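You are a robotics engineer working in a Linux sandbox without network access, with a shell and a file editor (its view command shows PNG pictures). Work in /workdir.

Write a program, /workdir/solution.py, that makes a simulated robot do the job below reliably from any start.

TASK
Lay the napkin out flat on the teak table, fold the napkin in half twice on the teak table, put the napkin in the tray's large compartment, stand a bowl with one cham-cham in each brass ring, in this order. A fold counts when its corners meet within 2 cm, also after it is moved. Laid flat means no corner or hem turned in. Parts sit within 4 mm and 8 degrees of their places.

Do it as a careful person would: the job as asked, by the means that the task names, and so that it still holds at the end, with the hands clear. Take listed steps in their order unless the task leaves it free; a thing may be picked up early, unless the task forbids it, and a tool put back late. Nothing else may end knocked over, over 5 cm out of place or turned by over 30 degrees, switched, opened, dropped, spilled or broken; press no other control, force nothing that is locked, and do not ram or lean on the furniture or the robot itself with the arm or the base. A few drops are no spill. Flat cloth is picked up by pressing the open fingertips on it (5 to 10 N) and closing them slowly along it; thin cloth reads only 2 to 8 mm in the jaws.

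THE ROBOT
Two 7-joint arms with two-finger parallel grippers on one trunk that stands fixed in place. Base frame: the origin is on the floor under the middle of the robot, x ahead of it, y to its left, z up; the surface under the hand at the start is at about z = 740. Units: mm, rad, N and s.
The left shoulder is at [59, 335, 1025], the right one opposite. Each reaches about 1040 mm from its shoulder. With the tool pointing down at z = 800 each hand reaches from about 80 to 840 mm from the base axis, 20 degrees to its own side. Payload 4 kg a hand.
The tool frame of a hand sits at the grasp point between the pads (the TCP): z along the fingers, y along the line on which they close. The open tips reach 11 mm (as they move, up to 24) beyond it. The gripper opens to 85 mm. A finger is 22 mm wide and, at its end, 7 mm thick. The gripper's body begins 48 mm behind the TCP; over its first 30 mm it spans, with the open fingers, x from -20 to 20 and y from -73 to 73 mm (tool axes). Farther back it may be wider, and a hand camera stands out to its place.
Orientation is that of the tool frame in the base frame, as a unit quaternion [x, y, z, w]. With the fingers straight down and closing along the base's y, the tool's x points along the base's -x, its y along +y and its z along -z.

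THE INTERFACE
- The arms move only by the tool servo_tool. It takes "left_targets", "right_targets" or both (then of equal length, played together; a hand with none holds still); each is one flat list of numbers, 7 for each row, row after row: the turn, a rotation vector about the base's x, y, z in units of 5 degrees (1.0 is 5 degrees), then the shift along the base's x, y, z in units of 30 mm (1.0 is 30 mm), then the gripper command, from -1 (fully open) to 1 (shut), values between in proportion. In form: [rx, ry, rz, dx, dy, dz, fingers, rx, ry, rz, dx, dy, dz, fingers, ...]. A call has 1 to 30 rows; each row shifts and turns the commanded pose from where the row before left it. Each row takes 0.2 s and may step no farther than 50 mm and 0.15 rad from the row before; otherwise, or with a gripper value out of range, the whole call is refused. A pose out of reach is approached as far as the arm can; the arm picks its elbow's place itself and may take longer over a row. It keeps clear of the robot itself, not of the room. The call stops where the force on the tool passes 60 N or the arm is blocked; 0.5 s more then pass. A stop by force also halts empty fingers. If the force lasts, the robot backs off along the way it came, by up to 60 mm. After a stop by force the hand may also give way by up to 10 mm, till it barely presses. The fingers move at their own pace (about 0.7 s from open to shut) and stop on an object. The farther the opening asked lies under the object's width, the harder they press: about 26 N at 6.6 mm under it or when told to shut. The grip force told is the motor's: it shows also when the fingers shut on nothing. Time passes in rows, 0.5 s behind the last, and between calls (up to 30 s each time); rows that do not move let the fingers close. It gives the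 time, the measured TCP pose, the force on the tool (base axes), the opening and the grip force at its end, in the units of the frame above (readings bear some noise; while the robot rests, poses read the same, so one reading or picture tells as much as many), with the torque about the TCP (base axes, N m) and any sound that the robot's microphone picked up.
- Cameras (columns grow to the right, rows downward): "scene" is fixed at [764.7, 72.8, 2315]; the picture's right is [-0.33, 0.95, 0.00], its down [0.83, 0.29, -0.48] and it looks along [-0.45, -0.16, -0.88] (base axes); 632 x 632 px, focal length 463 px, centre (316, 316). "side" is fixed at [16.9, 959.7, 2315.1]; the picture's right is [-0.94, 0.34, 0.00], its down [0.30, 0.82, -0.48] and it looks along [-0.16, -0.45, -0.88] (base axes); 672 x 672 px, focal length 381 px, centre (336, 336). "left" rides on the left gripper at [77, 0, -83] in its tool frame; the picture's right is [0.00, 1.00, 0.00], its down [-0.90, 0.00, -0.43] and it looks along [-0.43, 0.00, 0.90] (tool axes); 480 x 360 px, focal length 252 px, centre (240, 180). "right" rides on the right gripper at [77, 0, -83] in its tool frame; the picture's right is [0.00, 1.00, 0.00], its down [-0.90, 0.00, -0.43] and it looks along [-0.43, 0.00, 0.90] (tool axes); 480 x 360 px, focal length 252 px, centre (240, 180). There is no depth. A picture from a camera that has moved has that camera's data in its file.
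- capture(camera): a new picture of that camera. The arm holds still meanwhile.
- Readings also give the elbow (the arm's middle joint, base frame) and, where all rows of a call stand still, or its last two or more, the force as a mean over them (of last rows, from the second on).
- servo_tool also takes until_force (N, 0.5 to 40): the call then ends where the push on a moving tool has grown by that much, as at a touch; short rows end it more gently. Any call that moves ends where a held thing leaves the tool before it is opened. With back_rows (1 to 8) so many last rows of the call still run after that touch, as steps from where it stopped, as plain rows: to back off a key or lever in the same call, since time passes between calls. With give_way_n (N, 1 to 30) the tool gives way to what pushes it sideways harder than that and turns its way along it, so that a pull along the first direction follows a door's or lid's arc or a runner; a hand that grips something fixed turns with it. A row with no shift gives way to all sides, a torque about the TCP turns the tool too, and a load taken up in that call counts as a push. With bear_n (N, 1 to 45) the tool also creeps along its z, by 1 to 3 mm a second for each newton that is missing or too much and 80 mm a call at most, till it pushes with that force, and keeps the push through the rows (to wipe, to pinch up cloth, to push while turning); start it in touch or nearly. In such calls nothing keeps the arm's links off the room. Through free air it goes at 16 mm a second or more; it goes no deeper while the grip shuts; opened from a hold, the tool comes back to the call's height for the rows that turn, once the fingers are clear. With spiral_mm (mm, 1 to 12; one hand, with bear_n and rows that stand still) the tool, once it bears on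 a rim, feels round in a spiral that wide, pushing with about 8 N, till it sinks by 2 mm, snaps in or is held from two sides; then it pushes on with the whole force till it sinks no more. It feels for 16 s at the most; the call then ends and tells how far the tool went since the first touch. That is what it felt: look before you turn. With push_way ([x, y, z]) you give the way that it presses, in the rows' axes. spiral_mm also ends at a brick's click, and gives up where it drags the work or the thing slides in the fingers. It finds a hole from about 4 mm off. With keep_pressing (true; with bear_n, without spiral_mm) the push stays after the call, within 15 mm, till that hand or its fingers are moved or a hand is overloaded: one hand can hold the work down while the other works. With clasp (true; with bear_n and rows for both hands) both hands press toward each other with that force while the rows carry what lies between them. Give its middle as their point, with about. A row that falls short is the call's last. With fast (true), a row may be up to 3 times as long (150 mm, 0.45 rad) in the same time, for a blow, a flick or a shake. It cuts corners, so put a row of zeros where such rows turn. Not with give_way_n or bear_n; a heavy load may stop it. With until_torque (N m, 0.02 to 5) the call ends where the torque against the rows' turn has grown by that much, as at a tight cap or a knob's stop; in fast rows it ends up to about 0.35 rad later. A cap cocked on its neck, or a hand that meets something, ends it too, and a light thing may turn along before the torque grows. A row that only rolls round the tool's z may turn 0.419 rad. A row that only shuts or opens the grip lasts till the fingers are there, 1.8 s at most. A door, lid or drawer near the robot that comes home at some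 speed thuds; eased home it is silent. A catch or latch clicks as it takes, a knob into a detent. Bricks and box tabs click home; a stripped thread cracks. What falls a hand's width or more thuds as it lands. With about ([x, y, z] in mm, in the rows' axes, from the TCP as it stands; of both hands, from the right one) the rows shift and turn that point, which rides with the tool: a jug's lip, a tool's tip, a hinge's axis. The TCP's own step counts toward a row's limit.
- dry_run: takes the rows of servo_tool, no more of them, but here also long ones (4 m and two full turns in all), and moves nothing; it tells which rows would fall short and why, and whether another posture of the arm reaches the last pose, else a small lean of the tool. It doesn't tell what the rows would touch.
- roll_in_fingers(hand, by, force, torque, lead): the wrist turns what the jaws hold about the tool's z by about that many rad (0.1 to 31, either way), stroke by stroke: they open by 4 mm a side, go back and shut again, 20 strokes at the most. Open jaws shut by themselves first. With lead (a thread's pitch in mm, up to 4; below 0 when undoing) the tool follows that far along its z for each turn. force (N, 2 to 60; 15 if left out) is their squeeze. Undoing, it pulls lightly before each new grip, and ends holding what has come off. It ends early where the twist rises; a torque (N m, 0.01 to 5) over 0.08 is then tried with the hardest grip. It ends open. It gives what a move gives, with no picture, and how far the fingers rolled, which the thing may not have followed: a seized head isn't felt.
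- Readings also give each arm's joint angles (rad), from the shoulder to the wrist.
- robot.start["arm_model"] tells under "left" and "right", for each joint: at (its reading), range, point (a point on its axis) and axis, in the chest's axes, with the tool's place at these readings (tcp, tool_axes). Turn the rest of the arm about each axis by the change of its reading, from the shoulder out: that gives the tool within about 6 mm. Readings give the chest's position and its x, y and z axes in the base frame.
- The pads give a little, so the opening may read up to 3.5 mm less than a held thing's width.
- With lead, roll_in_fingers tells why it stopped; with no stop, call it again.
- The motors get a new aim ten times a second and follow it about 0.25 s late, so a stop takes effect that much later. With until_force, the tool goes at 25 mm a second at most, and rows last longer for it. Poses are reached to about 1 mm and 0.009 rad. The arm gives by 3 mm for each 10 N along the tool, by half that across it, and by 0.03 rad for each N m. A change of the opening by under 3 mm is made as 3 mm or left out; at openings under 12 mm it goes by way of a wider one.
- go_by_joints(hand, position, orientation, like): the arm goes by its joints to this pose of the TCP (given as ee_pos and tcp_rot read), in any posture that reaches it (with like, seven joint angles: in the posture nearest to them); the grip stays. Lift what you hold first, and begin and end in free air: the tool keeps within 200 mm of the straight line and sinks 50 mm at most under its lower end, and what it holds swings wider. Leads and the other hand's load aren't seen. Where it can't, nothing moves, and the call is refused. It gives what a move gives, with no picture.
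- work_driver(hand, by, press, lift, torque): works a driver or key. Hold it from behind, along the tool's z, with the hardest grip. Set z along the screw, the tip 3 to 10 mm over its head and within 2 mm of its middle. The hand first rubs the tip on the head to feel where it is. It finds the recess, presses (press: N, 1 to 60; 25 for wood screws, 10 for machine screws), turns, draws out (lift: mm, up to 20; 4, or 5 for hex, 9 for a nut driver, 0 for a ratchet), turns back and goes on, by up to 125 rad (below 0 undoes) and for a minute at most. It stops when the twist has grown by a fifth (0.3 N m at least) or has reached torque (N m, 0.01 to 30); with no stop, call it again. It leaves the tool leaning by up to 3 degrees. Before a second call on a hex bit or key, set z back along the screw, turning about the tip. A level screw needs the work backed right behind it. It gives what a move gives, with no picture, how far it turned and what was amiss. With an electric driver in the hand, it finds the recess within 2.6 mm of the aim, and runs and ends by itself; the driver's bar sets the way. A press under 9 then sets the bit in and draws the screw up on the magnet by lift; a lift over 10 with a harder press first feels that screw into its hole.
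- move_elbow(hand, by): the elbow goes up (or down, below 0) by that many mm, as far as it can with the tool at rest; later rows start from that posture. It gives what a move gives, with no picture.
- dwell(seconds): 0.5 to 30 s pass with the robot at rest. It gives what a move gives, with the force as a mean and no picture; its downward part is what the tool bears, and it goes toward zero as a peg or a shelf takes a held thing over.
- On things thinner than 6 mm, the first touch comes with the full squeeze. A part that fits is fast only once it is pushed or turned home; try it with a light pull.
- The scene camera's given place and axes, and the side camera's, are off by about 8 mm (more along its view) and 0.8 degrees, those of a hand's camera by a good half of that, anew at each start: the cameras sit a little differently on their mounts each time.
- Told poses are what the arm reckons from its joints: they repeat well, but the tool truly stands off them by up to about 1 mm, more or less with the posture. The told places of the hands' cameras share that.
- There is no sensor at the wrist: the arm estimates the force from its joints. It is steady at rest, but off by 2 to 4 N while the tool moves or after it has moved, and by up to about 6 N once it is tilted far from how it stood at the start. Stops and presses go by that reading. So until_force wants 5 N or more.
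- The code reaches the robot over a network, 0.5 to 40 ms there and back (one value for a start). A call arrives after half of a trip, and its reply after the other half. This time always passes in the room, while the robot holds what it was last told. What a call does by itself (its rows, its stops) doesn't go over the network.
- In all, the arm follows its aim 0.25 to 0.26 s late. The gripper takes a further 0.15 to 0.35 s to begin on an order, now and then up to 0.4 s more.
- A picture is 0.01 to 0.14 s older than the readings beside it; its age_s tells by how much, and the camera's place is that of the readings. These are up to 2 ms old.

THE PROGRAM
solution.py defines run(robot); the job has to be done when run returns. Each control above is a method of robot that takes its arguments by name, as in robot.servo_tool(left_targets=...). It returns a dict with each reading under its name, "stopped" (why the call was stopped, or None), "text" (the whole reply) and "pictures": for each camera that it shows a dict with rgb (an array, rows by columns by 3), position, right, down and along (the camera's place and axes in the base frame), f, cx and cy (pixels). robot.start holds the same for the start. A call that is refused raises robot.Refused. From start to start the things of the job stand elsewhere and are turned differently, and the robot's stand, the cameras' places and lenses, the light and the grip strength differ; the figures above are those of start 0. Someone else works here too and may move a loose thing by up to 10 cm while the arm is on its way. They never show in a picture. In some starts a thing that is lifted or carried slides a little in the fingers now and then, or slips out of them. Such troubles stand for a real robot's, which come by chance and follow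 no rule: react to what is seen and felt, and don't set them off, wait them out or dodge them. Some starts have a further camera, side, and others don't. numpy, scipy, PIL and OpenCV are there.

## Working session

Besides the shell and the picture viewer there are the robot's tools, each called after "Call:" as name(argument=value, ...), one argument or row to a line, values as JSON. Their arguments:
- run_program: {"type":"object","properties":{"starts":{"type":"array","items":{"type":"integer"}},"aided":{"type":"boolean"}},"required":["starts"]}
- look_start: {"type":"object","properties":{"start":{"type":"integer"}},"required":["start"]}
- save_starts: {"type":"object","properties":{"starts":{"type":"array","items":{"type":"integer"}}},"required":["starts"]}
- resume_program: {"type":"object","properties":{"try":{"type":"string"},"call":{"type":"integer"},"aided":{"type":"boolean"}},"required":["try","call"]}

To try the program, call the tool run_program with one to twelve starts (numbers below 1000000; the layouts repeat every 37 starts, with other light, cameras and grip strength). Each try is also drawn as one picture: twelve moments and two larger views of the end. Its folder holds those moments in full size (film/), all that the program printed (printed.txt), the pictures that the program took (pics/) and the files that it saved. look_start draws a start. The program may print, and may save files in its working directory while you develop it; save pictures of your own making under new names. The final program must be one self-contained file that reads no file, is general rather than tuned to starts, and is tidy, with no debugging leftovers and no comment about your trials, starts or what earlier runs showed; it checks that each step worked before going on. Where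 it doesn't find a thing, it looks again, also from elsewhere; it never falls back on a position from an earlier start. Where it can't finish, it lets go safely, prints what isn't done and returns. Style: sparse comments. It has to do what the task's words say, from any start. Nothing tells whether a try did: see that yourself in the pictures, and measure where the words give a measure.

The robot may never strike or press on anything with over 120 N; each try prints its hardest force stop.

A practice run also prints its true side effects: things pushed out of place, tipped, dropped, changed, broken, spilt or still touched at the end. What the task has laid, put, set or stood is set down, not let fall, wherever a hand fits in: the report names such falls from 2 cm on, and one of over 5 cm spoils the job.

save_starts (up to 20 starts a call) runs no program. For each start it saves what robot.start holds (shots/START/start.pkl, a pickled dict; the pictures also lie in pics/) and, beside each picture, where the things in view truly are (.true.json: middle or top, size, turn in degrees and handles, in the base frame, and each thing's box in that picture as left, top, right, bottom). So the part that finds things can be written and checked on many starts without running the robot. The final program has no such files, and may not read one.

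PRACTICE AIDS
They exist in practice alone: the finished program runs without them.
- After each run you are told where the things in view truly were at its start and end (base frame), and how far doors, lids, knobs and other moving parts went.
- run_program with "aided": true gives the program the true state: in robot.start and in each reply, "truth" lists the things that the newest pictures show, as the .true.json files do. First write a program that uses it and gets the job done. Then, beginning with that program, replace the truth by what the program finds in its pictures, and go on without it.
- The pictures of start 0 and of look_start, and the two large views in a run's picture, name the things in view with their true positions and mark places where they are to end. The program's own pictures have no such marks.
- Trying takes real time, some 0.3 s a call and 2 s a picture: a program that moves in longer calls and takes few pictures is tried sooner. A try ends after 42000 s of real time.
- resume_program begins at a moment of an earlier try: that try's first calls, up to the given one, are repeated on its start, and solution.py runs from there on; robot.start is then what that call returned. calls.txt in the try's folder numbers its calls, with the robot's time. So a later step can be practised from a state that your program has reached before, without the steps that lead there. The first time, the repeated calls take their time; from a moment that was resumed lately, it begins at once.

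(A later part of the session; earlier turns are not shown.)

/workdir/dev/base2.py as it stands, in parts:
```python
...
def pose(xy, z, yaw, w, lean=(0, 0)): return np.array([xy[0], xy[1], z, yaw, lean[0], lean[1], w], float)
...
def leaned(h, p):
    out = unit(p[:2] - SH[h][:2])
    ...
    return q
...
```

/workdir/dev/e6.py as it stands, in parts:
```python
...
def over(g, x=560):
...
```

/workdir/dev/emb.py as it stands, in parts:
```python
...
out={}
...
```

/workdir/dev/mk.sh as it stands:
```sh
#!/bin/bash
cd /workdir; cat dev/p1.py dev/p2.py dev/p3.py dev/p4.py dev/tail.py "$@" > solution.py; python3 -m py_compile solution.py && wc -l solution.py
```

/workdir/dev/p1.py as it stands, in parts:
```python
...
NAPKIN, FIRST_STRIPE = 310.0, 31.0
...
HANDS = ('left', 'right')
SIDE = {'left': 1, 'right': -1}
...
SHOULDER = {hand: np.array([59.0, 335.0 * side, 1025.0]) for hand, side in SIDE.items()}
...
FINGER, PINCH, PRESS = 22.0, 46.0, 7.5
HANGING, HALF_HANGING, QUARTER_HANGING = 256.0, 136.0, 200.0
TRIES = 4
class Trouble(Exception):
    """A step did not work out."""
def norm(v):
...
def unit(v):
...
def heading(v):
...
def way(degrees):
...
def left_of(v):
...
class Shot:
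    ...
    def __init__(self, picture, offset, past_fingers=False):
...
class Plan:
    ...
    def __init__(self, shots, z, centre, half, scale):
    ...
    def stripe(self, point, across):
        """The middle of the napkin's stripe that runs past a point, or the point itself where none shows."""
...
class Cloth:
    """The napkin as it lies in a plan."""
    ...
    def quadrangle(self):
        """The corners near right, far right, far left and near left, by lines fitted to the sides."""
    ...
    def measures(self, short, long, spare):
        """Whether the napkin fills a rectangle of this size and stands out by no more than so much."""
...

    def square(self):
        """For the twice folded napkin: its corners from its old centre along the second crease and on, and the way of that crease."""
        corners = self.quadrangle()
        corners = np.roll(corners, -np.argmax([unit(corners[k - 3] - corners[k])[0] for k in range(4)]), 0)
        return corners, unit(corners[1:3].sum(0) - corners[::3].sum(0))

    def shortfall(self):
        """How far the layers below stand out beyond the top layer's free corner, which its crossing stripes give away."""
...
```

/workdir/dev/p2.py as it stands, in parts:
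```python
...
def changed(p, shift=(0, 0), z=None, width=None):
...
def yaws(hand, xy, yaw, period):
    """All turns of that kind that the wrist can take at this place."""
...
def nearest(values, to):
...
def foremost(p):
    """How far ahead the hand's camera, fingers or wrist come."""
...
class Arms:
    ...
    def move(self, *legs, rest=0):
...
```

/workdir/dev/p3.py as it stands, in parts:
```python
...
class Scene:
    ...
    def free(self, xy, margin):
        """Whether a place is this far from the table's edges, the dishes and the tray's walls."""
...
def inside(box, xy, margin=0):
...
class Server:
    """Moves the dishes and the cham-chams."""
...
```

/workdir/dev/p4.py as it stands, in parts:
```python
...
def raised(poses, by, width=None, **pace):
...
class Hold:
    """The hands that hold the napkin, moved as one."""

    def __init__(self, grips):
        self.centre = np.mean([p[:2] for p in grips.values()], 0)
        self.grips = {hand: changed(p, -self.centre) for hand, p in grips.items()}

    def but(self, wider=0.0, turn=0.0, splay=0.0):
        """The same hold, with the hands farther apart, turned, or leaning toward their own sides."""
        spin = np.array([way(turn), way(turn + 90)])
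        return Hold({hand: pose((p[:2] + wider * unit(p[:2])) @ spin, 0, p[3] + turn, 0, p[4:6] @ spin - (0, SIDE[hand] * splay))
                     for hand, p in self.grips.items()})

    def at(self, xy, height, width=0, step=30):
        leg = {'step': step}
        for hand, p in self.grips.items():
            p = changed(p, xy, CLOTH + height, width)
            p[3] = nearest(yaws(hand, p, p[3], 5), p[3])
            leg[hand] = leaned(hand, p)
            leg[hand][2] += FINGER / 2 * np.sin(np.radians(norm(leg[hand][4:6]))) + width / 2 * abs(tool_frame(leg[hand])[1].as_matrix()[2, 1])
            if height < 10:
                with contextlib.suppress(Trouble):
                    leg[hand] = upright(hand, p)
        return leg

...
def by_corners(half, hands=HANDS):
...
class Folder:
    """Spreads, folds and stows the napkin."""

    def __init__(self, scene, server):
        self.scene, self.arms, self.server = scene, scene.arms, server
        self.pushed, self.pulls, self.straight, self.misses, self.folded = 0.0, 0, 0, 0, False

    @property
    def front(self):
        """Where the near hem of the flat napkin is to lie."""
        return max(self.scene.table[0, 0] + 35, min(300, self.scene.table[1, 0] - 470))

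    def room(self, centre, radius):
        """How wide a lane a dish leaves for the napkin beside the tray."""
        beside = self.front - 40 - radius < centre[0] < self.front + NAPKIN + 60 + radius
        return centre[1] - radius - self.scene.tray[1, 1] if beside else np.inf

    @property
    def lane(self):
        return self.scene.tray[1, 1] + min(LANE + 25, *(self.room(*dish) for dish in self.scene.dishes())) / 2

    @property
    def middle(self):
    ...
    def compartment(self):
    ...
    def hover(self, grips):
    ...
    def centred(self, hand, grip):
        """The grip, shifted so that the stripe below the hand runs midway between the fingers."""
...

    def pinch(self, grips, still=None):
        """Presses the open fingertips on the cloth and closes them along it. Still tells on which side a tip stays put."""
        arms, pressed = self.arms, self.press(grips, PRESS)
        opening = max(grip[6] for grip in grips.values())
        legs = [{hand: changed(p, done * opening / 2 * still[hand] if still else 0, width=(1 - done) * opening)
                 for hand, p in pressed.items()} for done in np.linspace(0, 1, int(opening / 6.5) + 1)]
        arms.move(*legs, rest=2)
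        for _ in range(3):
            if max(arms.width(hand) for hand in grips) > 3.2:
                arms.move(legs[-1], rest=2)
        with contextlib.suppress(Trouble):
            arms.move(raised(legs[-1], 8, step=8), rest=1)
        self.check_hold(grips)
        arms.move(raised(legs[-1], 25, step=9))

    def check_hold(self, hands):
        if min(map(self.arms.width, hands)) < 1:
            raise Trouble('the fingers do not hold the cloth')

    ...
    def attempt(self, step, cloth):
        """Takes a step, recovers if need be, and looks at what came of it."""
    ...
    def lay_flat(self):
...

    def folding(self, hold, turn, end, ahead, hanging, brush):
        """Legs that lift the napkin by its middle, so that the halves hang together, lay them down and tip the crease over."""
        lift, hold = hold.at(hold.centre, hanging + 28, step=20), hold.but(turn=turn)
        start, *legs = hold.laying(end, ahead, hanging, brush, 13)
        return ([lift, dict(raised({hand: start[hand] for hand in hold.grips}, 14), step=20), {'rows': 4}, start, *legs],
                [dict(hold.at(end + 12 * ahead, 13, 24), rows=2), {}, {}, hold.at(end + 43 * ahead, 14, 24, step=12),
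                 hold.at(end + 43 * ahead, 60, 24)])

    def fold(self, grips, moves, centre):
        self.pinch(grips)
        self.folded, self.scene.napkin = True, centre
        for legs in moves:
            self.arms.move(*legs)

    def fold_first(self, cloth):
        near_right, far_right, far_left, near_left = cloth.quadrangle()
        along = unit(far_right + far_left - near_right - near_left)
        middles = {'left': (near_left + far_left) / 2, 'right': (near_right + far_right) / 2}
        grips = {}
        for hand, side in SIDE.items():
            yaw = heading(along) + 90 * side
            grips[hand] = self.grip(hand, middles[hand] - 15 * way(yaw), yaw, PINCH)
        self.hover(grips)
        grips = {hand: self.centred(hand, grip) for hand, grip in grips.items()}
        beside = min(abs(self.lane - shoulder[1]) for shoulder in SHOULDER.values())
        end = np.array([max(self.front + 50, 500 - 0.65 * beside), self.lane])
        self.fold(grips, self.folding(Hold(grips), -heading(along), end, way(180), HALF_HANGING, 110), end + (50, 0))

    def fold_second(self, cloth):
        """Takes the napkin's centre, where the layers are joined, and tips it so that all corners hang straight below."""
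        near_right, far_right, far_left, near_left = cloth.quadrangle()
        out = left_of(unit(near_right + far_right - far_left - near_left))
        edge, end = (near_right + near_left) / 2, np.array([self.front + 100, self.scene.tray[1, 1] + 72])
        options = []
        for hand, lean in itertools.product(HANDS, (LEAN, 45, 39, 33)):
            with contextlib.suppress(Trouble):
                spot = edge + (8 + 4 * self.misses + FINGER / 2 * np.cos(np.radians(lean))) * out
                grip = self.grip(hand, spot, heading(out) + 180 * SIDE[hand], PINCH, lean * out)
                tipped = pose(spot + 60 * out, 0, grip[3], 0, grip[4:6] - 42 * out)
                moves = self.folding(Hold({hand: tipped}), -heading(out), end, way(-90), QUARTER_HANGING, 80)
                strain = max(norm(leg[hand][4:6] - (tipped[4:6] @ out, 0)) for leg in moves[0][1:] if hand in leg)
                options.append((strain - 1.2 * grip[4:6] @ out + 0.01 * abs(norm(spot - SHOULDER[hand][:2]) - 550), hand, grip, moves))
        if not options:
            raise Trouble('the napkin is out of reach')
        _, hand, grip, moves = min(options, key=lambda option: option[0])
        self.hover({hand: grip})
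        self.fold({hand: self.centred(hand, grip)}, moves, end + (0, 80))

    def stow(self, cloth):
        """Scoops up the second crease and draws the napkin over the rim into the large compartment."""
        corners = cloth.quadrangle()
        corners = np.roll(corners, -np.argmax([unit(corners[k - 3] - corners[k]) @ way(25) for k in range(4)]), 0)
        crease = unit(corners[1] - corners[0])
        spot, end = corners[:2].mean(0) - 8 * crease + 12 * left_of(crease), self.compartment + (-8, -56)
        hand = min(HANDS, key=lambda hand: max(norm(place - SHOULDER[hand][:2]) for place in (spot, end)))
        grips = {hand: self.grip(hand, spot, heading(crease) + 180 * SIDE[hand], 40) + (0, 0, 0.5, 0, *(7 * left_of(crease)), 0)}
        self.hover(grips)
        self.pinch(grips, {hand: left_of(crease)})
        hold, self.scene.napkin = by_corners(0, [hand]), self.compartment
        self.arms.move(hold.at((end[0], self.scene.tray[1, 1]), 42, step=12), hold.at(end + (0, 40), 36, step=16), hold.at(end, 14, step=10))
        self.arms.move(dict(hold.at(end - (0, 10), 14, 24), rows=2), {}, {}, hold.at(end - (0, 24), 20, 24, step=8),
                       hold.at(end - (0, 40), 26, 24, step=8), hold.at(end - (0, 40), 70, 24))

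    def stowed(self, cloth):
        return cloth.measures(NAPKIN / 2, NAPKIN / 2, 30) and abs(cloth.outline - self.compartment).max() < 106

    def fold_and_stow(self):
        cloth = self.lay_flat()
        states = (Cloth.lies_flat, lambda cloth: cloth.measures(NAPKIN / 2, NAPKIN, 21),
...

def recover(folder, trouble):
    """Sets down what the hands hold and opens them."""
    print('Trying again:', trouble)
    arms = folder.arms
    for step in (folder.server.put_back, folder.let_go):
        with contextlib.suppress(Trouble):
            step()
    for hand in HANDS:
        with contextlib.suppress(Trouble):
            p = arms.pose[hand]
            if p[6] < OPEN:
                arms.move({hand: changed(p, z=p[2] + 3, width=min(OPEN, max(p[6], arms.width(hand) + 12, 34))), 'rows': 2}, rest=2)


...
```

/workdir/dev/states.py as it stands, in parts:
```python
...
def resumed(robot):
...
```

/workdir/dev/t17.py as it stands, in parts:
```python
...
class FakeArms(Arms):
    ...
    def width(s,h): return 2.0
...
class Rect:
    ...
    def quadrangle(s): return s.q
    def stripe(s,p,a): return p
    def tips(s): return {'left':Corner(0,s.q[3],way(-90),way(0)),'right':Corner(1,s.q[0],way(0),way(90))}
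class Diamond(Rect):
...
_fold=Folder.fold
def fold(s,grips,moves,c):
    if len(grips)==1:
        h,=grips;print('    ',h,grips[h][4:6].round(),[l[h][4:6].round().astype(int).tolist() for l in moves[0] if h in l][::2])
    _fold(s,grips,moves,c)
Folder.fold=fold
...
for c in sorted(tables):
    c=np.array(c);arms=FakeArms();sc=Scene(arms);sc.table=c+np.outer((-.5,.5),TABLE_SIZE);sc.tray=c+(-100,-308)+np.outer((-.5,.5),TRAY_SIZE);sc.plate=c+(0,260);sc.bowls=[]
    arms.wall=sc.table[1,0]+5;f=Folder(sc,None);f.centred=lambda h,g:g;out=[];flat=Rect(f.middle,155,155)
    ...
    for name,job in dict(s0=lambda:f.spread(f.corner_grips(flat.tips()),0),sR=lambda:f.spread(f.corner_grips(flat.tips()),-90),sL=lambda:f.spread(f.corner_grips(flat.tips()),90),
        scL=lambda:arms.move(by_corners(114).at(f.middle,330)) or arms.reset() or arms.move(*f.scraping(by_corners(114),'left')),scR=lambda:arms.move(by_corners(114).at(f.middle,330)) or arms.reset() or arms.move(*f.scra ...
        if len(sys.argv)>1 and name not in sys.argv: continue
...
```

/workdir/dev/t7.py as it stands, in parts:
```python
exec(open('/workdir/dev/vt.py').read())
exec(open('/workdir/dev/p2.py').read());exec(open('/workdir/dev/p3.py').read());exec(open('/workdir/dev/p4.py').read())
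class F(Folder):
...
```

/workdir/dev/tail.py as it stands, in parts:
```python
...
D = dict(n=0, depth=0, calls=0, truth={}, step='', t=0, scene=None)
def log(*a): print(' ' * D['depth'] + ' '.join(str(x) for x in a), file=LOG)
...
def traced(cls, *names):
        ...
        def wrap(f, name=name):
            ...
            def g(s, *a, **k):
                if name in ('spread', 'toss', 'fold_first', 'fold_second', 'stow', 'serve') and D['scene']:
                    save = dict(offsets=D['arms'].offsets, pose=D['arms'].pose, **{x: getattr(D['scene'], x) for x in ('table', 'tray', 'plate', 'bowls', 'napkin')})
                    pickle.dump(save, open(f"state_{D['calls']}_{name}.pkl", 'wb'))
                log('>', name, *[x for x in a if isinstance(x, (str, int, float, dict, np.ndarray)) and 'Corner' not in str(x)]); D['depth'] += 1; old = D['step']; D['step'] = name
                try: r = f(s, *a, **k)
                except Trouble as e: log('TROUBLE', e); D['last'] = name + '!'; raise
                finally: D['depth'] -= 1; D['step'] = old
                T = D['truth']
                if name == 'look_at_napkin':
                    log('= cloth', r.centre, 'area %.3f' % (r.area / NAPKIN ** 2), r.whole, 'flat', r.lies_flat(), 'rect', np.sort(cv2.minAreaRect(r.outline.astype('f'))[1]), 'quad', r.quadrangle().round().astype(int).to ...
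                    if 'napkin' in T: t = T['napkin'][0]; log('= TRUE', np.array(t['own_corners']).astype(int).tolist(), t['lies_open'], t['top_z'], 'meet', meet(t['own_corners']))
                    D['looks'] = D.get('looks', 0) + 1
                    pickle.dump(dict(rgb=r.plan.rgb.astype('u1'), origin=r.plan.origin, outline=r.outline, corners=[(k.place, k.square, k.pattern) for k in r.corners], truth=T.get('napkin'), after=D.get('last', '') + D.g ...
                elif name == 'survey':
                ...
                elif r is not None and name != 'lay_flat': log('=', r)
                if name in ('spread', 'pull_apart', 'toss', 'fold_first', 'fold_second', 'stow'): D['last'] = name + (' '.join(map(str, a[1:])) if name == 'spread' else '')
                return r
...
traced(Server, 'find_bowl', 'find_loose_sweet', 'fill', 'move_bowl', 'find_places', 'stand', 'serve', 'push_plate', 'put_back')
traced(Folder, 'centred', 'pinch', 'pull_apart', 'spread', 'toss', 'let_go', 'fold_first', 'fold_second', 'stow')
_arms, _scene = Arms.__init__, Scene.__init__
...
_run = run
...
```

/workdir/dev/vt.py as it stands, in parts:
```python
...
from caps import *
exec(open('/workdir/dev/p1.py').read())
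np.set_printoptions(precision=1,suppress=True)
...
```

```bash
cd /workdir; python3 - <<'E'
s=open('/workdir/dev/p4.py').read()
def rep(a,b):
    global s
    assert s.count(a)==1,(s.count(a),a)
    s=s.replace(a,b)
rep('''    def __init__(self, grips):
        self.centre = np.mean([p[:2] for p in grips.values()], 0)
''','''    def __init__(self, grips, may_lean=None):
        self.centre, self.may_lean = np.mean([p[:2] for p in grips.values()], 0), may_lean
''')
rep('''                     for hand, p in self.grips.items()})

    def at(''','''                     for hand, p in self.grips.items()}, self.may_lean)

    def at(''')
rep("leg[hand] = leaned(hand, p)\n","leg[hand] = leaned(hand, p, self.may_lean)\n")
rep('''    def pinch(self, grips, still=None):''','''    def pinch(self, grips, still=None, least=1.0):''')
rep('''        for _ in range(3):
            if max(arms.width(hand) for hand in grips) > 3.2:
                arms.move(legs[-1], rest=2)
''','''        for eased in (0, 1, 2):
            if max(arms.width(hand) for hand in grips) > 3.2:
                arms.move(raised(legs[-1], eased), rest=2)
''')
rep('''        self.check_hold(grips)
        arms.move(raised(legs[-1], 25, step=9))

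    def check_hold(self, hands):
        if min(map(self.arms.width, hands)) < 1:
''','''        self.check_hold(grips, least)
        arms.move(raised(legs[-1], 25, step=9))

    def check_hold(self, hands, least=1.0):
        if min(map(self.arms.width, hands)) < least:
''')
a=s.index("    def fold(self, grips, moves, centre):");b=s.index("    def fold_first")
s=s[:a]+'''    def fold(self, grips, moves, centre, least=1.0):
        self.pinch(grips, least=least)
        self.folded, self.scene.napkin = True, centre
        for legs in moves:
            self.arms.move(*legs)

'''+s[b:]
a=s.index("    def fold_second");b=s.index("def recover")
s=s[:a]+'''    def fold_second(self, cloth):
        """Takes the napkin's centre, where the layers are joined, and tips it so that all corners hang straight below."""
        near_right, far_right, far_left, near_left = cloth.quadrangle()
        out, ahead = left_of(unit(near_right + far_right - far_left - near_left)), way(-142)
        edge, end = (near_right + near_left) / 2, np.array([self.front + 55, self.scene.tray[1, 1] + 80])
        options = []
        for hand, lean, brush in itertools.product(HANDS, (45, 39, 33), (200, 160, 120, 80)):
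            with contextlib.suppress(Trouble):
                spot = edge + (8 + 4 * self.misses + FINGER / 2 * np.cos(np.radians(lean))) * out
                grip = self.grip(hand, spot, heading(out) + 180 * SIDE[hand], PINCH, lean * out)
                hold = Hold({hand: pose(spot + 60 * out, 0, grip[3], 0, grip[4:6] - 42 * out)})
                lift, hold.may_lean = hold.at(hold.centre, QUARTER_HANGING + 28, step=20), -ahead
                moves = self.folding(lift, hold.but(turn=heading(left_of(ahead)) - heading(out)), end, ahead, QUARTER_HANGING, brush)
                start = moves[0][3][hand]
                if self.scene.free(start[:2] - 20 * ahead, 5) and foremost(start) < self.arms.wall:
                    strain = 0.3 * norm(start[4:6]) - 0.1 * brush - 1.2 * grip[4:6] @ out
                    options.append((strain + 0.01 * abs(norm(spot - SHOULDER[hand][:2]) - 550), hand, grip, moves))
        if not options:
            raise Trouble('the napkin is out of reach')
        _, hand, grip, moves = min(options, key=lambda option: option[0])
        self.hover({hand: grip})
        self.fold({hand: self.centred(hand, grip)}, moves, end + (80, 70), least=1.45)

    def smooth(self, cloth):
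        """Wipes the top layer from the crease toward its free corner, with a touch that is barely felt at first."""
        corners, crease = cloth.square()
        across, stroke = left_of(crease), 26 if inside(self.scene.tray, cloth.centre) else 42
        spot = corners[1] - 38 * crease + 80 * across
        hand = min(HANDS, key=lambda hand: norm(spot - SHOULDER[hand][:2]))
        start = self.grip(hand, spot, nearest(yaws(hand, spot, heading(across), 180), 180 * SIDE[hand]), 0, -12 * across)
        end = changed(start, stroke * across, z=start[2] + 0.8)
        self.hover({hand: start})
        self.arms.move(raised({hand: start}, 30), rest=2)
        self.arms.move(raised({hand: start}, 3, step=10), {}, {hand: end, 'step': 5}, raised({hand: end}, 30, step=15))

    def stow(self, cloth):
        """Scoops up the second crease and draws the napkin over the rim into the large compartment."""
        corners = cloth.square()[0]
        crease = unit(corners[1] - corners[0])
        spot, end = corners[:2].mean(0) - 8 * crease + 12 * left_of(crease), self.compartment + (-8, -58)
        hand = min(HANDS, key=lambda hand: max(norm(place - SHOULDER[hand][:2]) for place in (spot, end)))
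        grips = {hand: self.grip(hand, spot, heading(crease) + 180 * SIDE[hand], 40) + (0, 0, 0.5, 0, *(7 * left_of(crease)), 0)}
        self.hover(grips)
        self.pinch(grips, {hand: left_of(crease)})
        hold, self.scene.napkin = by_corners(0, [hand]), self.compartment
        self.arms.move(hold.at((end[0], self.scene.tray[1, 1]), 42, step=12), hold.at(end + (0, 40), 36, step=16), hold.at(end, 14, step=10))
        self.arms.move(dict(hold.at(end - (0, 10), 14, 24), rows=2), {}, {}, hold.at(end - (0, 24), 22, 24, step=8),
                       hold.at(end - (0, 40), 28, 24, step=8), hold.at(end - (0, 40), 70, 24))

    def stowed(self, cloth):
        return cloth.quartered() and abs(cloth.outline - self.compartment).max() < 108

    def advance(self, step, cloth, before, after):
        """Repeats a step for as long as it leaves the napkin as it was."""
        for _ in range(3):
            cloth = self.attempt(step, cloth)
            if after(cloth):
                return cloth
            if not before(cloth):
                break
        raise Trouble('the napkin does not lie as it should')

    def tidy(self, cloth, wipes):
        """Smooths the top layer at least so many times, and until it reaches the corners below."""
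        for done in range(3):
            if done >= wipes and cloth.shortfall() < 9:
                break
            cloth = self.attempt(self.smooth, cloth)
        return cloth

    def fold_and_stow(self):
        cloth = self.advance(self.fold_first, self.lay_flat(), Cloth.lies_flat, Cloth.halved)
        cloth = self.tidy(self.advance(self.fold_second, cloth, Cloth.halved, Cloth.quartered), 1)
        cloth = self.advance(self.stow, cloth, lambda cloth: cloth.quartered() and not inside(self.scene.tray, cloth.centre), self.stowed)
        self.tidy(cloth, 0)


'''+s[b:]
rep('''    def folding(self, hold, turn, end, ahead, hanging, brush):
        """Legs that lift the napkin by its middle, so that the halves hang together, lay them down and tip the crease over."""
        lift, hold = hold.at(hold.centre, hanging + 28, step=20), hold.but(turn=turn)
''','''    def folding(self, lift, hold, end, ahead, hanging, brush):
        """Legs that lift the napkin by its middle, so that the halves hang together, lay them down and tip the crease over."""
''')
rep('''        self.fold(grips, self.folding(Hold(grips), -heading(along), end, way(180), HALF_HANGING, 110), end + (50, 0))''',
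'''        hold = Hold(grips)
        lift = hold.at(hold.centre, HALF_HANGING + 28, step=20)
        self.fold(grips, self.folding(lift, hold.but(turn=-heading(along)), end, way(180), HALF_HANGING, 110), end + (50, 0))''')
open('/workdir/dev/p4.py','w').write(s)
s=open('/workdir/dev/p1.py').read()
rep("256.0, 136.0, 200.0","256.0, 136.0, 203.0")
rep('''    def square(self):''','''    def halved(self):
        return self.measures(NAPKIN / 2, NAPKIN, 21)

    def quartered(self):
        return self.measures(NAPKIN / 2, NAPKIN / 2, 30)

    def square(self):''')
open('/workdir/dev/p1.py','w').write(s)
s=open('/workdir/dev/t17.py').read()
rep("def fold(s,grips,moves,c):","def fold(s,grips,moves,c,**k):")
rep("    _fold(s,grips,moves,c)","    _fold(s,grips,moves,c,**k)")
rep("[l[h][4:6].round().astype(int).tolist() for l in moves[0] if h in l][::2]","moves[0][3][h].round(),round(norm(moves[0][3][h][:2]-moves[0][-1][h][:2])),[l[h][4:6].round().astype(int).tolist() for l in moves[0] if h in l][::2]")
rep("    def stripe(s,p,a)","    square=Cloth.square\n    def stripe(s,p,a)")
rep("st=lambda:f.stow(Diamond((f.front+100,sc.tray[1,1]+150)))","st=lambda:f.stow(Rect((f.front+125,sc.tray[1,1]+150),80,80)),sm=lambda:f.smooth(Rect((f.front+125,sc.tray[1,1]+150),80,80)),sm2=lambda:f.smooth(Rect(f.compartment,80,80))")
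rep("sc.plate=c+(0,260)","sc.plate=c+(60,-203+343+70)")
open('/workdir/dev/t17.py','w').write(s)
E
python3 dev/t17.py f1 f2 st sm sm2
```

```text
     left [45.  0.] [660.  24. 959. 128.   2.  -2.   0.] 388 [[3, 0], [2, -2], [2, -2], [2, -2], [2, -2]]
[483 -92] f1 g126 l2/0|f2 g199 l45/45|st g225 l8/7|sm g207 l12/12|sm2 g217 l12/12
     left [45.  0.] [660.  74. 959. 128.   2.  -2.   0.] 388 [[3, 0], [2, -2], [2, -2], [2, -2], [2, -2]]
[483 -42] f1 g126 l2/0|f2 g200 l45/45|st g221 l8/7|sm g205 l12/12|sm2 g215 l12/12
     left [45.  0.] [660. 124. 959. 128.   2.  -2.   0.] 388 [[3, 0], [2, -2], [2, -2], [2, -2], [2, -2]]
[483   8] f1 g126 l2/0|f2 g203 l45/45|st g225 l8/7|sm g202 l12/12|sm2 g211 l12/12
     left [45.  0.] [660. 174. 959. 128.   2.  -2.   0.] 388 [[3, 0], [2, -2], [2, -2], [2, -2], [2, -2]]
[483  58] f1 g126 l2/0|f2 g205 l45/45|st g221 l8/7|sm g209 l12/12|sm2 g209 l12/12
[ 533 -242] f1 g126 l18/0|f2 X napkin is out of reach|st g227 l8/7|sm g209 l12/12|sm2 g218 l12/12
     left [45.  0.] [660.  74. 959. 128.   2.  -2.   0.] 388 [[3, 0], [2, -2], [2, -2], [2, -2], [2, -2]]
[533 -42] f1 g126 l2/0|f2 g200 l45/45|st g221 l8/7|sm g205 l12/12|sm2 g216 l12/12
     left [45.  0.] [660. 124. 959. 128.   2.  -2.   0.] 388 [[3, 0], [2, -2], [2, -2], [2, -2], [2, -2]]
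[533   8] f1 g126 l2/0|f2 g203 l45/45|st g225 l8/7|sm g202 l12/12|sm2 g211 l12/12
     left [45.  0.] [660. 174. 959. 128.   2.  -2.   0.] 388 [[3, 0], [2, -2], [2, -2], [2, -2], [2, -2]]
[533  58] f1 g126 l2/0|f2 g205 l45/45|st g221 l8/7|sm g209 l12/12|sm2 g209 l12/12
     left [45.  0.] [688. -26. 963. 128.  19.  11.   0.] 388 [[3, 0], [19, 11], [2, -2], [2, -2], [2, -2]]
[ 583 -142] f1 g126 l2/0|f2 g186 l45/45|st g221 l8/7|sm g206 l12/12|sm2 g215 l12/12
     left [45.  0.] [688.  24. 960. 128.  10.   4.   0.] 388 [[3, 0], [10, 4], [2, -2], [2, -2], [2, -2]]
[583 -92] f1 g126 l2/0|f2 g198 l45/45|st g225 l8/7|sm g207 l12/12|sm2 g218 l12/12
     left [45.  0.] [688.  74. 959. 128.   3.  -1.   0.] 388 [[3, 0], [3, -1], [2, -2], [2, -2], [2, -2]]
[583 -42] f1 g126 l2/0|f2 g200 l45/45|st g221 l8/7|sm g205 l12/12|sm2 g216 l12/12
     left [45.  0.] [738. -26. 966. 128.  37.  25.   0.] 388 [[3, 0], [37, 25], [3, -1], [2, -2], [2, -2]]
[ 633 -142] f1 g126 l6/0|f2 g196 l45/45|st g222 l8/7|sm g206 l12/12|sm2 g215 l12/12
     left [45.  0.] [738.  24. 963. 128.  22.  14.   0.] 388 [[3, 0], [22, 14], [2, -2], [2, -2], [2, -2]]
[633 -92] f1 g126 l2/0|f2 g198 l45/45|st g225 l8/7|sm g207 l12/12|sm2 g218 l12/12
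     left [45.  0.] [738.  74. 961. 128.  14.   7.   0.] 388 [[3, 0], [14, 7], [2, -2], [2, -2], [2, -2]]
[633 -42] f1 g126 l2/0|f2 g201 l45/45|st g222 l8/7|sm g205 l12/12|sm2 g216 l12/12
     right [45.  0.] [ 788.   24.  963. -232.   22.   14.    0.] 388 [[3, 0], [22, 14], [2, -2], [2, -2], [2, -2]]
[683 -92] f1 g126 l8/0|f2 g213 l45/45|st g219 l8/7|sm g204 l12/12|sm2 g213 l12/12
     left [45.  0.] [788. 124. 963. 128.  21.  12.   0.] 388 [[3, 0], [21, 12], [2, -2], [2, -2], [2, -2]]
[683   8] f1 g126 l2/0|f2 g203 l45/45|st g219 l8/7|sm g204 l12/12|sm2 g214 l12/12
     right [45.  0.] [ 788.  324.  968. -232.   48.   33.    0.] 388 [[7, 4], [48, 33], [10, 4], [2, -2], [2, -2]]
[683 208] f1 g126 l12/0|f2 g195 l58/45|st g210 l8/7|sm g216 l12/12|sm2 g204 l12/12
     right [45.  0.] [ 725.  374.  968. -232.   46.   32.    0.] 308 [[14, 14], [46, 32], [19, 11], [8, 3], [2, -2]]
[683 308] f1 g126 l22/0|f2 g182 l56/45|st g212 l7/7|sm g217 l12/12|sm2 g203 l11/11 FAR733
     right [45.  0.] [ 838.  -26.  964. -232.   25.   16.    0.] 388 [[3, 0], [25, 16], [2, -2], [2, -2], [2, -2]]
[ 733 -142] f1 g126 l20/0|f2 g216 l45/45|st g222 l8/7|sm g206 l12/12|sm2 g215 l12/12
```

```bash
cd /workdir; python3 - <<'E'
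s=open('/workdir/dev/p4.py').read()
a=s.index("    def fold_second");b=s.index("    def smooth")
s=s[:a]+'''    def fold_second(self, cloth):
        """Takes the napkin's centre, where the layers are joined, and tips it so that all corners hang straight below."""
        near_right, far_right, far_left, near_left = cloth.quadrangle()
        out, edge = left_of(unit(near_right + far_right - far_left - near_left)), (near_right + near_left) / 2
        options = []
        for hand, lean, bearing, brush in itertools.product(HANDS, (45, 39, 33), (-142, -125, -108, -90), (200, 160, 120, 80)):
            with contextlib.suppress(Trouble):
                spot = edge + (8 + 4 * self.misses + FINGER / 2 * np.cos(np.radians(lean))) * out
                grip = self.grip(hand, spot, heading(out) + 180 * SIDE[hand], PINCH, lean * out)
                ahead, end = way(bearing), np.array([self.front + 190 + bearing, self.scene.tray[1, 1] + 78])
                hold = Hold({hand: pose(spot + 60 * out, 0, grip[3], 0, grip[4:6] - 42 * out)})
                lift, hold.may_lean = hold.at(hold.centre, QUARTER_HANGING + 28, step=20), -ahead
                moves = self.folding(lift, hold.but(turn=bearing + 90 - heading(out)), end, ahead, QUARTER_HANGING, brush)
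                start = moves[0][3][hand]
                if all(self.scene.free(xy, 12) for xy in np.linspace(end, start[:2] - 15 * ahead, 20)) and foremost(start) < self.arms.wall:
                    strain = 0.4 * max(norm(start[4:6]), 12) - 0.1 * brush - 1.2 * grip[4:6] @ out + 0.03 * bearing
                    options.append((strain, hand, grip, moves, end - 105 * ahead))
        if not options:
            raise Trouble('the napkin is out of reach')
        _, hand, grip, moves, centre = min(options, key=lambda option: option[0])
        self.hover({hand: grip})
        self.fold({hand: self.centred(hand, grip)}, moves, centre, least=1.45)

'''+s[b:]
open('/workdir/dev/p4.py','w').write(s)
E
sed -i 's/sc.bowls=\[\]/sc.bowls=[c+(-200,-203+370+38)]/' dev/t17.py; time python3 dev/t17.py f2
```

```text
     left [45.  0.] [653.  22. 959. 128.   2.  -2.   0.] 388 [[3, 0], [2, -2], [2, -2], [2, -2], [2, -2]]
[483 -92] f2 g199 l45/45
     left [45.  0.] [653.  72. 959. 128.   2.  -2.   0.] 388 [[3, 0], [2, -2], [2, -2], [2, -2], [2, -2]]
[483 -42] f2 g200 l45/45
     left [45.  0.] [653. 122. 959. 128.   2.  -2.   0.] 388 [[3, 0], [2, -2], [2, -2], [2, -2], [2, -2]]
[483   8] f2 g203 l45/45
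     left [45.  0.] [653. 172. 959. 128.   2.  -2.   0.] 388 [[3, 0], [2, -2], [2, -2], [2, -2], [2, -2]]
[483  58] f2 g205 l45/45
     left [45.  0.] [502.   2. 959. 162.   3.  -1.   0.] 388 [[13, -13], [3, -1], [3, -1], [2, -3], [0, -10]]
[ 533 -242] f2 g167 l45/45
     left [45.  0.] [653.  72. 959. 128.   2.  -2.   0.] 388 [[3, 0], [2, -2], [2, -2], [2, -2], [2, -2]]
[533 -42] f2 g200 l45/45
     left [45.  0.] [653. 122. 959. 128.   2.  -2.   0.] 388 [[3, 0], [2, -2], [2, -2], [2, -2], [2, -2]]
[533   8] f2 g203 l45/45
     left [45.  0.] [653. 172. 959. 128.   2.  -2.   0.] 388 [[3, 0], [2, -2], [2, -2], [2, -2], [2, -2]]
[533  58] f2 g205 l45/45
     left [45.  0.] [530. 102. 959. 162.   3.  -1.   0.] 388 [[3, 0], [3, -1], [3, -1], [3, -1], [3, -1]]
[ 583 -142] f2 g186 l45/45
     left [45.  0.] [681.  22. 960. 128.   8.   3.   0.] 388 [[3, 0], [8, 3], [2, -2], [2, -2], [2, -2]]
[583 -92] f2 g198 l45/45
     left [45.  0.] [681.  72. 959. 128.   2.  -2.   0.] 388 [[3, 0], [2, -2], [2, -2], [2, -2], [2, -2]]
[583 -42] f2 g200 l45/45
     left [45.  0.] [580. 102. 959. 162.   3.  -1.   0.] 388 [[3, 0], [3, -1], [3, -1], [3, -1], [3, -1]]
[ 633 -142] f2 g196 l45/45
     left [45.  0.] [580. 152. 959. 162.   3.  -1.   0.] 388 [[3, 0], [3, -1], [3, -1], [3, -1], [3, -1]]
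[633 -92] f2 g198 l45/45
     left [45.  0.] [580. 202. 959. 162.   3.  -1.   0.] 388 [[3, 0], [3, -1], [3, -1], [3, -1], [3, -1]]
[633 -42] f2 g201 l45/45
     left [45.  0.] [630. 152. 959. 162.   3.  -1.   0.] 388 [[3, 0], [3, -1], [3, -1], [3, -1], [3, -1]]
[683 -92] f2 g198 l45/45
     left [45.  0.] [630. 252. 959. 162.   3.  -1.   0.] 388 [[3, 0], [3, -1], [3, -1], [3, -1], [3, -1]]
[683   8] f2 g203 l45/45
     left [33.  0.] [630. 452. 960. 162.  -9.   3.   0.] 388 [[-9, 0], [-9, 3], [-9, 3], [-9, 3], [-9, 3]]
[683 208] f2 g216 l33/33
     left [27.  0.] [630. 552. 961. 162. -13.   8.   0.] 388 [[-15, 0], [-13, 8], [-14, 5], [-14, 5], [-14, 5]]
[683 308] f2 g217 l27/27
     left [45.  0.] [680. 102. 959. 162.   3.  -1.   0.] 388 [[10, -7], [3, -1], [1, -7], [-1, -12], [-3, -18]]
[ 733 -142] f2 g196 l45/45
real	0m7.313s
user	0m7.485s
sys	0m0.032s
```

```bash
cd /workdir; sed -i 's/strain = 0.4 \* max(norm(start\[4:6\]), 12) - 0.1 \* brush - 1.2 \* grip/strain = 0.35 * max(norm(start[4:6]), 15) - 0.1 * brush - 2.5 * grip/' dev/p4.py; python3 dev/t17.py f2 | tail -22; 
cat > dev/x24.py <<'E'
def truth(robot, what, origin=(0, 0, 0)):
    rep = robot.r.capture(camera='scene'); D['calls'] += 1
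    t = [t for t in rep.get('truth', []) if t['name'] == 'napkin']
    if t: log('RESULT', what, (np.array(t[0]['own_corners']) - origin).round().astype(int).tolist(), [D['arms'].width(h) for h in HANDS])
def hook(robot):
    def fold(s, grips, moves, centre, least=1.0):
        s.pinch(grips, least=least); s.folded, s.scene.napkin = True, centre
        if len(grips) == 1:
            h, = grips; log('GRIP', h, grips[h], 'start', moves[0][3][h], 'end', moves[0][-1][h])
            s.arms.move(*moves[0][:3]); truth(robot, 'chang', s.arms.pose[h][:3]); moves = [moves[0][3:], moves[1]]
        for legs in moves: s.arms.move(*legs)
    Folder.fold = fold
    _sf = Cloth.shortfall
    def shortfall(s):
        r = _sf(s); log('= short %.1f' % r); return r
    Cloth.shortfall = shortfall
def trial(robot):
    global TRIES
    TRIES = 1; hook(robot)
    if 'STATES' in globals():
        scene, f = resumed(robot); f.lay_flat = scene.look_at_napkin; f.fold_and_stow(); return
    _a = Folder.attempt
    def attempt(s, step, cloth):
        D['acts'] = D.get('acts', 0) + 1
        if D['acts'] > 7 and step.__name__ == 'open_up': raise Trouble('enough')
        return _a(s, step, cloth)
    Folder.attempt = attempt
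    _fs = Folder.fold_and_stow
    def fs(s):
        for k in range(3):
            try: return _fs(s)
            except Trouble as t:
                if D.get('acts'): raise
                recover(s, t)
    Folder.fold_and_stow = fs
    Server.serve = lambda s: None
    _run(robot)
E
sed -i "s/traced(Folder, 'centred', 'pinch', 'pull_apart', 'spread', 'toss', 'let_go', 'fold_first', 'fold_second', 'stow')/traced(Folder, 'centred', 'pinch', 'pull_apart', 'spread', 'toss', 'let_go', 'fold_first', 'fold_second', 'stow', 'smooth')/; s/if name in ('spread', 'pull_apart', 'toss', 'fold_first', 'fold_second', 'stow'): D/if name in ('spread', 'pull_apart', 'toss', 'fold_first', 'fold_second', 'stow', 'smooth'): D/; s/if name in ('spread', 'toss', 'fold_first', 'fold_second', 'stow', 'serve') and/if name in ('spread', 'toss', 'fold_first', 'fold_second', 'stow', 'smooth', 'serve') and/" dev/tail.py
python3 dev/emb.py runs/065_start622/state_43_fold_first.pkl; dev/mk.sh dev/states.py dev/x24.py
```

```text
     left [45.  0.] [530. 102. 959. 162.   3.  -1.   0.] 388 [[3, 0], [3, -1], [3, -1], [3, -1], [3, -1]]
[ 583 -142] f2 g186 l45/45
     left [45.  0.] [681.  22. 960. 128.   8.   3.   0.] 388 [[3, 0], [8, 3], [2, -2], [2, -2], [2, -2]]
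[583 -92] f2 g198 l45/45
     left [45.  0.] [681.  72. 959. 128.   2.  -2.   0.] 388 [[3, 0], [2, -2], [2, -2], [2, -2], [2, -2]]
[583 -42] f2 g200 l45/45
     left [45.  0.] [580. 102. 959. 162.   3.  -1.   0.] 388 [[3, 0], [3, -1], [3, -1], [3, -1], [3, -1]]
[ 633 -142] f2 g196 l45/45
     left [45.  0.] [580. 152. 959. 162.   3.  -1.   0.] 388 [[3, 0], [3, -1], [3, -1], [3, -1], [3, -1]]
[633 -92] f2 g198 l45/45
     left [45.  0.] [731.  72. 961. 128.  14.   7.   0.] 388 [[3, 0], [14, 7], [2, -2], [2, -2], [2, -2]]
[633 -42] f2 g201 l45/45
     left [45.  0.] [630. 152. 959. 162.   3.  -1.   0.] 388 [[3, 0], [3, -1], [3, -1], [3, -1], [3, -1]]
[683 -92] f2 g198 l45/45
     left [45.  0.] [630. 252. 959. 162.   3.  -1.   0.] 388 [[3, 0], [3, -1], [3, -1], [3, -1], [3, -1]]
[683   8] f2 g203 l45/45
     right [45.  0.] [ 781.  322.  968. -232.   46.   32.    0.] 388 [[7, 4], [46, 32], [8, 3], [2, -2], [2, -2]]
[683 208] f2 g195 l56/45
     right [45.  0.] [ 750.  397.  968. -232.   54.   38.    0.] 348 [[14, 14], [54, 38], [19, 11], [7, 1], [2, -2]]
[683 308] f2 g182 l66/45
     left [45.  0.] [680. 102. 959. 162.   3.  -1.   0.] 388 [[10, -7], [3, -1], [1, -7], [-1, -12], [-3, -18]]
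[ 733 -142] f2 g196 l45/45
1559 solution.py
```

```bash
cd /workdir; python3 - <<'E'
s=open('/workdir/dev/p4.py').read()
def rep(a,b):
    global s
    assert s.count(a)==1,(s.count(a),a)
    s=s.replace(a,b)
rep('''        beside = min(abs(self.lane - shoulder[1]) for shoulder in SHOULDER.values())
        end = np.array([max(self.front + 50, 500 - 0.65 * beside), self.lane])
        hold = Hold(grips)
''','''        hold, end = Hold(grips), self.crease_place
''')
rep('''    @property
    def compartment(self):''','''    @property
    def crease_place(self):
        """Where the first crease is to lie: far enough from the shoulders for a leaning hand to take it."""
        left, right = (abs(self.lane - SHOULDER[hand][1]) for hand in HANDS)
        return np.array([max(self.front + 50, 288 + np.sqrt(max(272 ** 2 - left ** 2, 0)), 500 - 0.65 * right), self.lane])

    @property
    def compartment(self):''')
rep("strain = 0.35 * max(norm(start[4:6]), 15) - 0.1 * brush - 2.5 * grip","strain = 0.008 * norm(start[4:6]) ** 2 - 0.1 * brush - 2.5 * grip")
open('/workdir/dev/p4.py','w').write(s)
s=open('/workdir/dev/t17.py').read()
rep("Rect((max(f.front+50,500-.65*(335-abs(f.lane)))+55,f.lane),80,158)","Rect(f.crease_place+(58,0),80,158)")
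open('/workdir/dev/t17.py','w').write(s)
E
python3 dev/t17.py f1 f2 | paste - - | cut -c1-220; grep -h -A3 "> fold_first" runs/065_start6{05,15,22}/log.txt | head -0; for s in 605 615 622 596; do grep -E "= cloth" runs/065_start$s/log.txt | grep "area 0.5" | tail -1 | cut -c1-140; done
```

```text
     left [45.  0.] [653.  22. 959. 128.   2.  -2.   0.] 388 [[3, 0], [2, -2], [2, -2], [2, -2], [2, -2]]	[483 -92] f1 g126 l2/0|f2 g199 l45/45
     left [45.  0.] [653.  72. 959. 128.   2.  -2.   0.] 388 [[3, 0], [2, -2], [2, -2], [2, -2], [2, -2]]	[483 -42] f1 g126 l2/0|f2 g200 l45/45
     left [45.  0.] [653. 122. 959. 128.   2.  -2.   0.] 388 [[3, 0], [2, -2], [2, -2], [2, -2], [2, -2]]	[483   8] f1 g126 l2/0|f2 g203 l45/45
     left [45.  0.] [653. 172. 959. 128.   2.  -2.   0.] 388 [[3, 0], [2, -2], [2, -2], [2, -2], [2, -2]]	[483  58] f1 g126 l2/0|f2 g205 l45/45
     left [45.  0.] [502.   2. 959. 162.   3.  -1.   0.] 388 [[13, -13], [3, -1], [3, -1], [2, -3], [0, -10]]	[ 533 -242] f1 g126 l18/0|f2 g170 l45/45
     left [45.  0.] [653.  72. 959. 128.   2.  -2.   0.] 388 [[3, 0], [2, -2], [2, -2], [2, -2], [2, -2]]	[533 -42] f1 g126 l2/0|f2 g200 l45/45
     left [45.  0.] [653. 122. 959. 128.   2.  -2.   0.] 388 [[3, 0], [2, -2], [2, -2], [2, -2], [2, -2]]	[533   8] f1 g126 l2/0|f2 g203 l45/45
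     left [45.  0.] [653. 172. 959. 128.   2.  -2.   0.] 388 [[3, 0], [2, -2], [2, -2], [2, -2], [2, -2]]	[533  58] f1 g126 l2/0|f2 g205 l45/45
     left [45.  0.] [530. 102. 959. 162.   3.  -1.   0.] 388 [[3, 0], [3, -1], [3, -1], [3, -1], [3, -1]]	[ 583 -142] f1 g126 l2/0|f2 g188 l45/45
     left [45.  0.] [681.  22. 960. 128.   8.   3.   0.] 388 [[3, 0], [8, 3], [2, -2], [2, -2], [2, -2]]	[583 -92] f1 g126 l2/0|f2 g198 l45/45
     left [45.  0.] [681.  72. 959. 128.   2.  -2.   0.] 388 [[3, 0], [2, -2], [2, -2], [2, -2], [2, -2]]	[583 -42] f1 g126 l2/0|f2 g200 l45/45
     left [45.  0.] [580. 102. 959. 162.   3.  -1.   0.] 388 [[3, 0], [3, -1], [3, -1], [3, -1], [3, -1]]	[ 633 -142] f1 g126 l6/0|f2 g196 l45/45
     left [45.  0.] [580. 152. 959. 162.   3.  -1.   0.] 388 [[3, 0], [3, -1], [3, -1], [3, -1], [3, -1]]	[633 -92] f1 g126 l2/0|f2 g198 l45/45
     left [45.  0.] [580. 202. 959. 162.   3.  -1.   0.] 388 [[3, 0], [3, -1], [3, -1], [3, -1], [3, -1]]	[633 -42] f1 g126 l2/0|f2 g201 l45/45
     left [45.  0.] [630. 152. 959. 162.   3.  -1.   0.] 388 [[3, 0], [3, -1], [3, -1], [3, -1], [3, -1]]	[683 -92] f1 g126 l8/0|f2 g198 l45/45
     left [45.  0.] [630. 252. 959. 162.   3.  -1.   0.] 388 [[3, 0], [3, -1], [3, -1], [3, -1], [3, -1]]	[683   8] f1 g126 l2/0|f2 g203 l45/45
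     left [45.  0.] [630. 452. 959. 162.   3.  -1.   0.] 388 [[3, 0], [3, -1], [3, -1], [3, -1], [3, -1]]	[683 208] f1 g126 l18/0|f2 g216 l45/45
     left [45.  0.] [630. 552. 959. 162.   3.  -1.   0.] 388 [[3, 0], [3, -1], [3, -1], [3, -1], [3, -1]]	[683 308] f1 g126 l32/0|f2 g217 l45/45
     left [45.  0.] [680. 102. 959. 162.   3.  -1.   0.] 388 [[10, -7], [3, -1], [1, -7], [-1, -12], [-3, -18]]	[ 733 -142] f1 g126 l20/0|f2 g196 l45/45
= cloth [523.2 286.3] area 0.526 True flat False rect [162.9 322.1] quad [[449, 126], [605, 129], [599, 450], [439, 441]] [([446, 123], 0.93
= cloth [528.  197.8] area 0.522 True flat False rect [163.8 319.4] quad [[453, 39], [610, 42], [605, 360], [444, 350]] [([451, 36], 0.97, 0
= cloth [ 528.7 -112. ] area 0.523 True flat False rect [163.9 319.6] quad [[454, -269], [612, -269], [603, 49], [445, 42]] [([451, -272], 0
= cloth [436.1 -66.8] area 0.525 True flat False rect [163. 325.] quad [[364, -225], [521, -227], [509, 98], [350, 88]] [([361, -229], 0.96,
```

```bash
cd /workdir; sed -i 's/288 + np.sqrt/296 + np.sqrt/' dev/p4.py; sed -i 's/f.crease_place+(58,0)/f.crease_place+(50,0)/' dev/t17.py; python3 dev/t17.py f1 f2 | paste - - | cut -c1-220 | tail -4; dev/mk.sh dev/states.py dev/x24.py
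```

```text
     left [45.  0.] [630. 252. 959. 162.   3.  -1.   0.] 388 [[3, 0], [3, -1], [3, -1], [3, -1], [3, -1]]	[683   8] f1 g126 l2/0|f2 g203 l45/45
     left [45.  0.] [630. 452. 959. 162.   3.  -1.   0.] 388 [[3, 0], [3, -1], [3, -1], [3, -1], [3, -1]]	[683 208] f1 g126 l18/0|f2 g216 l45/45
     left [45.  0.] [630. 552. 959. 162.   3.  -1.   0.] 388 [[3, 0], [3, -1], [3, -1], [3, -1], [3, -1]]	[683 308] f1 g126 l34/0|f2 g217 l45/45
     left [45.  0.] [680. 102. 959. 162.   3.  -1.   0.] 388 [[10, -7], [3, -1], [1, -7], [-1, -12], [-3, -18]]	[ 733 -142] f1 g126 l20/0|f2 g196 l45/45
1563 solution.py
```

Call:
resume_program(
  try="065_start622",
  call=43,
  aided=true,
)

```text
start 622: the program ran to its end; ended at 200 s after 59 calls; force stops 0; side effects: none; picture: runs/069_start622/film.png
truly, at the start (base frame, mm): napkin middle [558.0, -102.0, 766.0], its own corners [[633.0, -180.0, 741.0], [635.0, -70.0, 741.0], [579.0, -7.0, 741.0], [438.0, -149.0, 741.0]], 27% lying open; teak table top [683.0, -92.0, 740.0], turned 90.0 degrees; tray's large compartment top [634.0, -400.0, 744.0], turned 90.0 degrees; steel katori bowl middle [554.0, 305.0, 754.0], turned 81.0 degrees; coconut cham-cham middle [672.0, 129.0, 755.0], turned -147.0 degrees; steel katori bowl middle [478.0, 102.0, 754.0], turned 159.0 degrees; coconut cham-cham middle [702.0, 83.0, 755.0], turned -147.0 degrees; sweets plate middle [687.0, 106.0, 748.0], turned 123.0 degrees; teal tray middle [583.0, -400.0, 749.0], turned -90.0 degrees
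truly, at the end (base frame, mm): napkin middle [646.0, -411.0, 747.0], its own corners [[718.0, -341.0, 746.0], [729.0, -346.0, 748.0], [726.0, -333.0, 746.0], [711.0, -334.0, 746.0]], 27% lying open; teak table top [683.0, -92.0, 740.0], turned 90.0 degrees; tray's large compartment top [634.0, -400.0, 744.0], turned 90.0 degrees; steel katori bowl middle [554.0, 305.0, 754.0], turned 81.0 degrees; coconut cham-cham middle [672.0, 155.0, 755.0], turned -147.0 degrees; steel katori bowl middle [478.0, 102.0, 754.0], turned 159.0 degrees; coconut cham-cham middle [702.0, 110.0, 755.0], turned -147.0 degrees; teal tray middle [583.0, -400.0, 749.0], turned -90.0 degrees; sweets plate middle [687.0, 133.0, 748.0], turned 123.0 degrees
```

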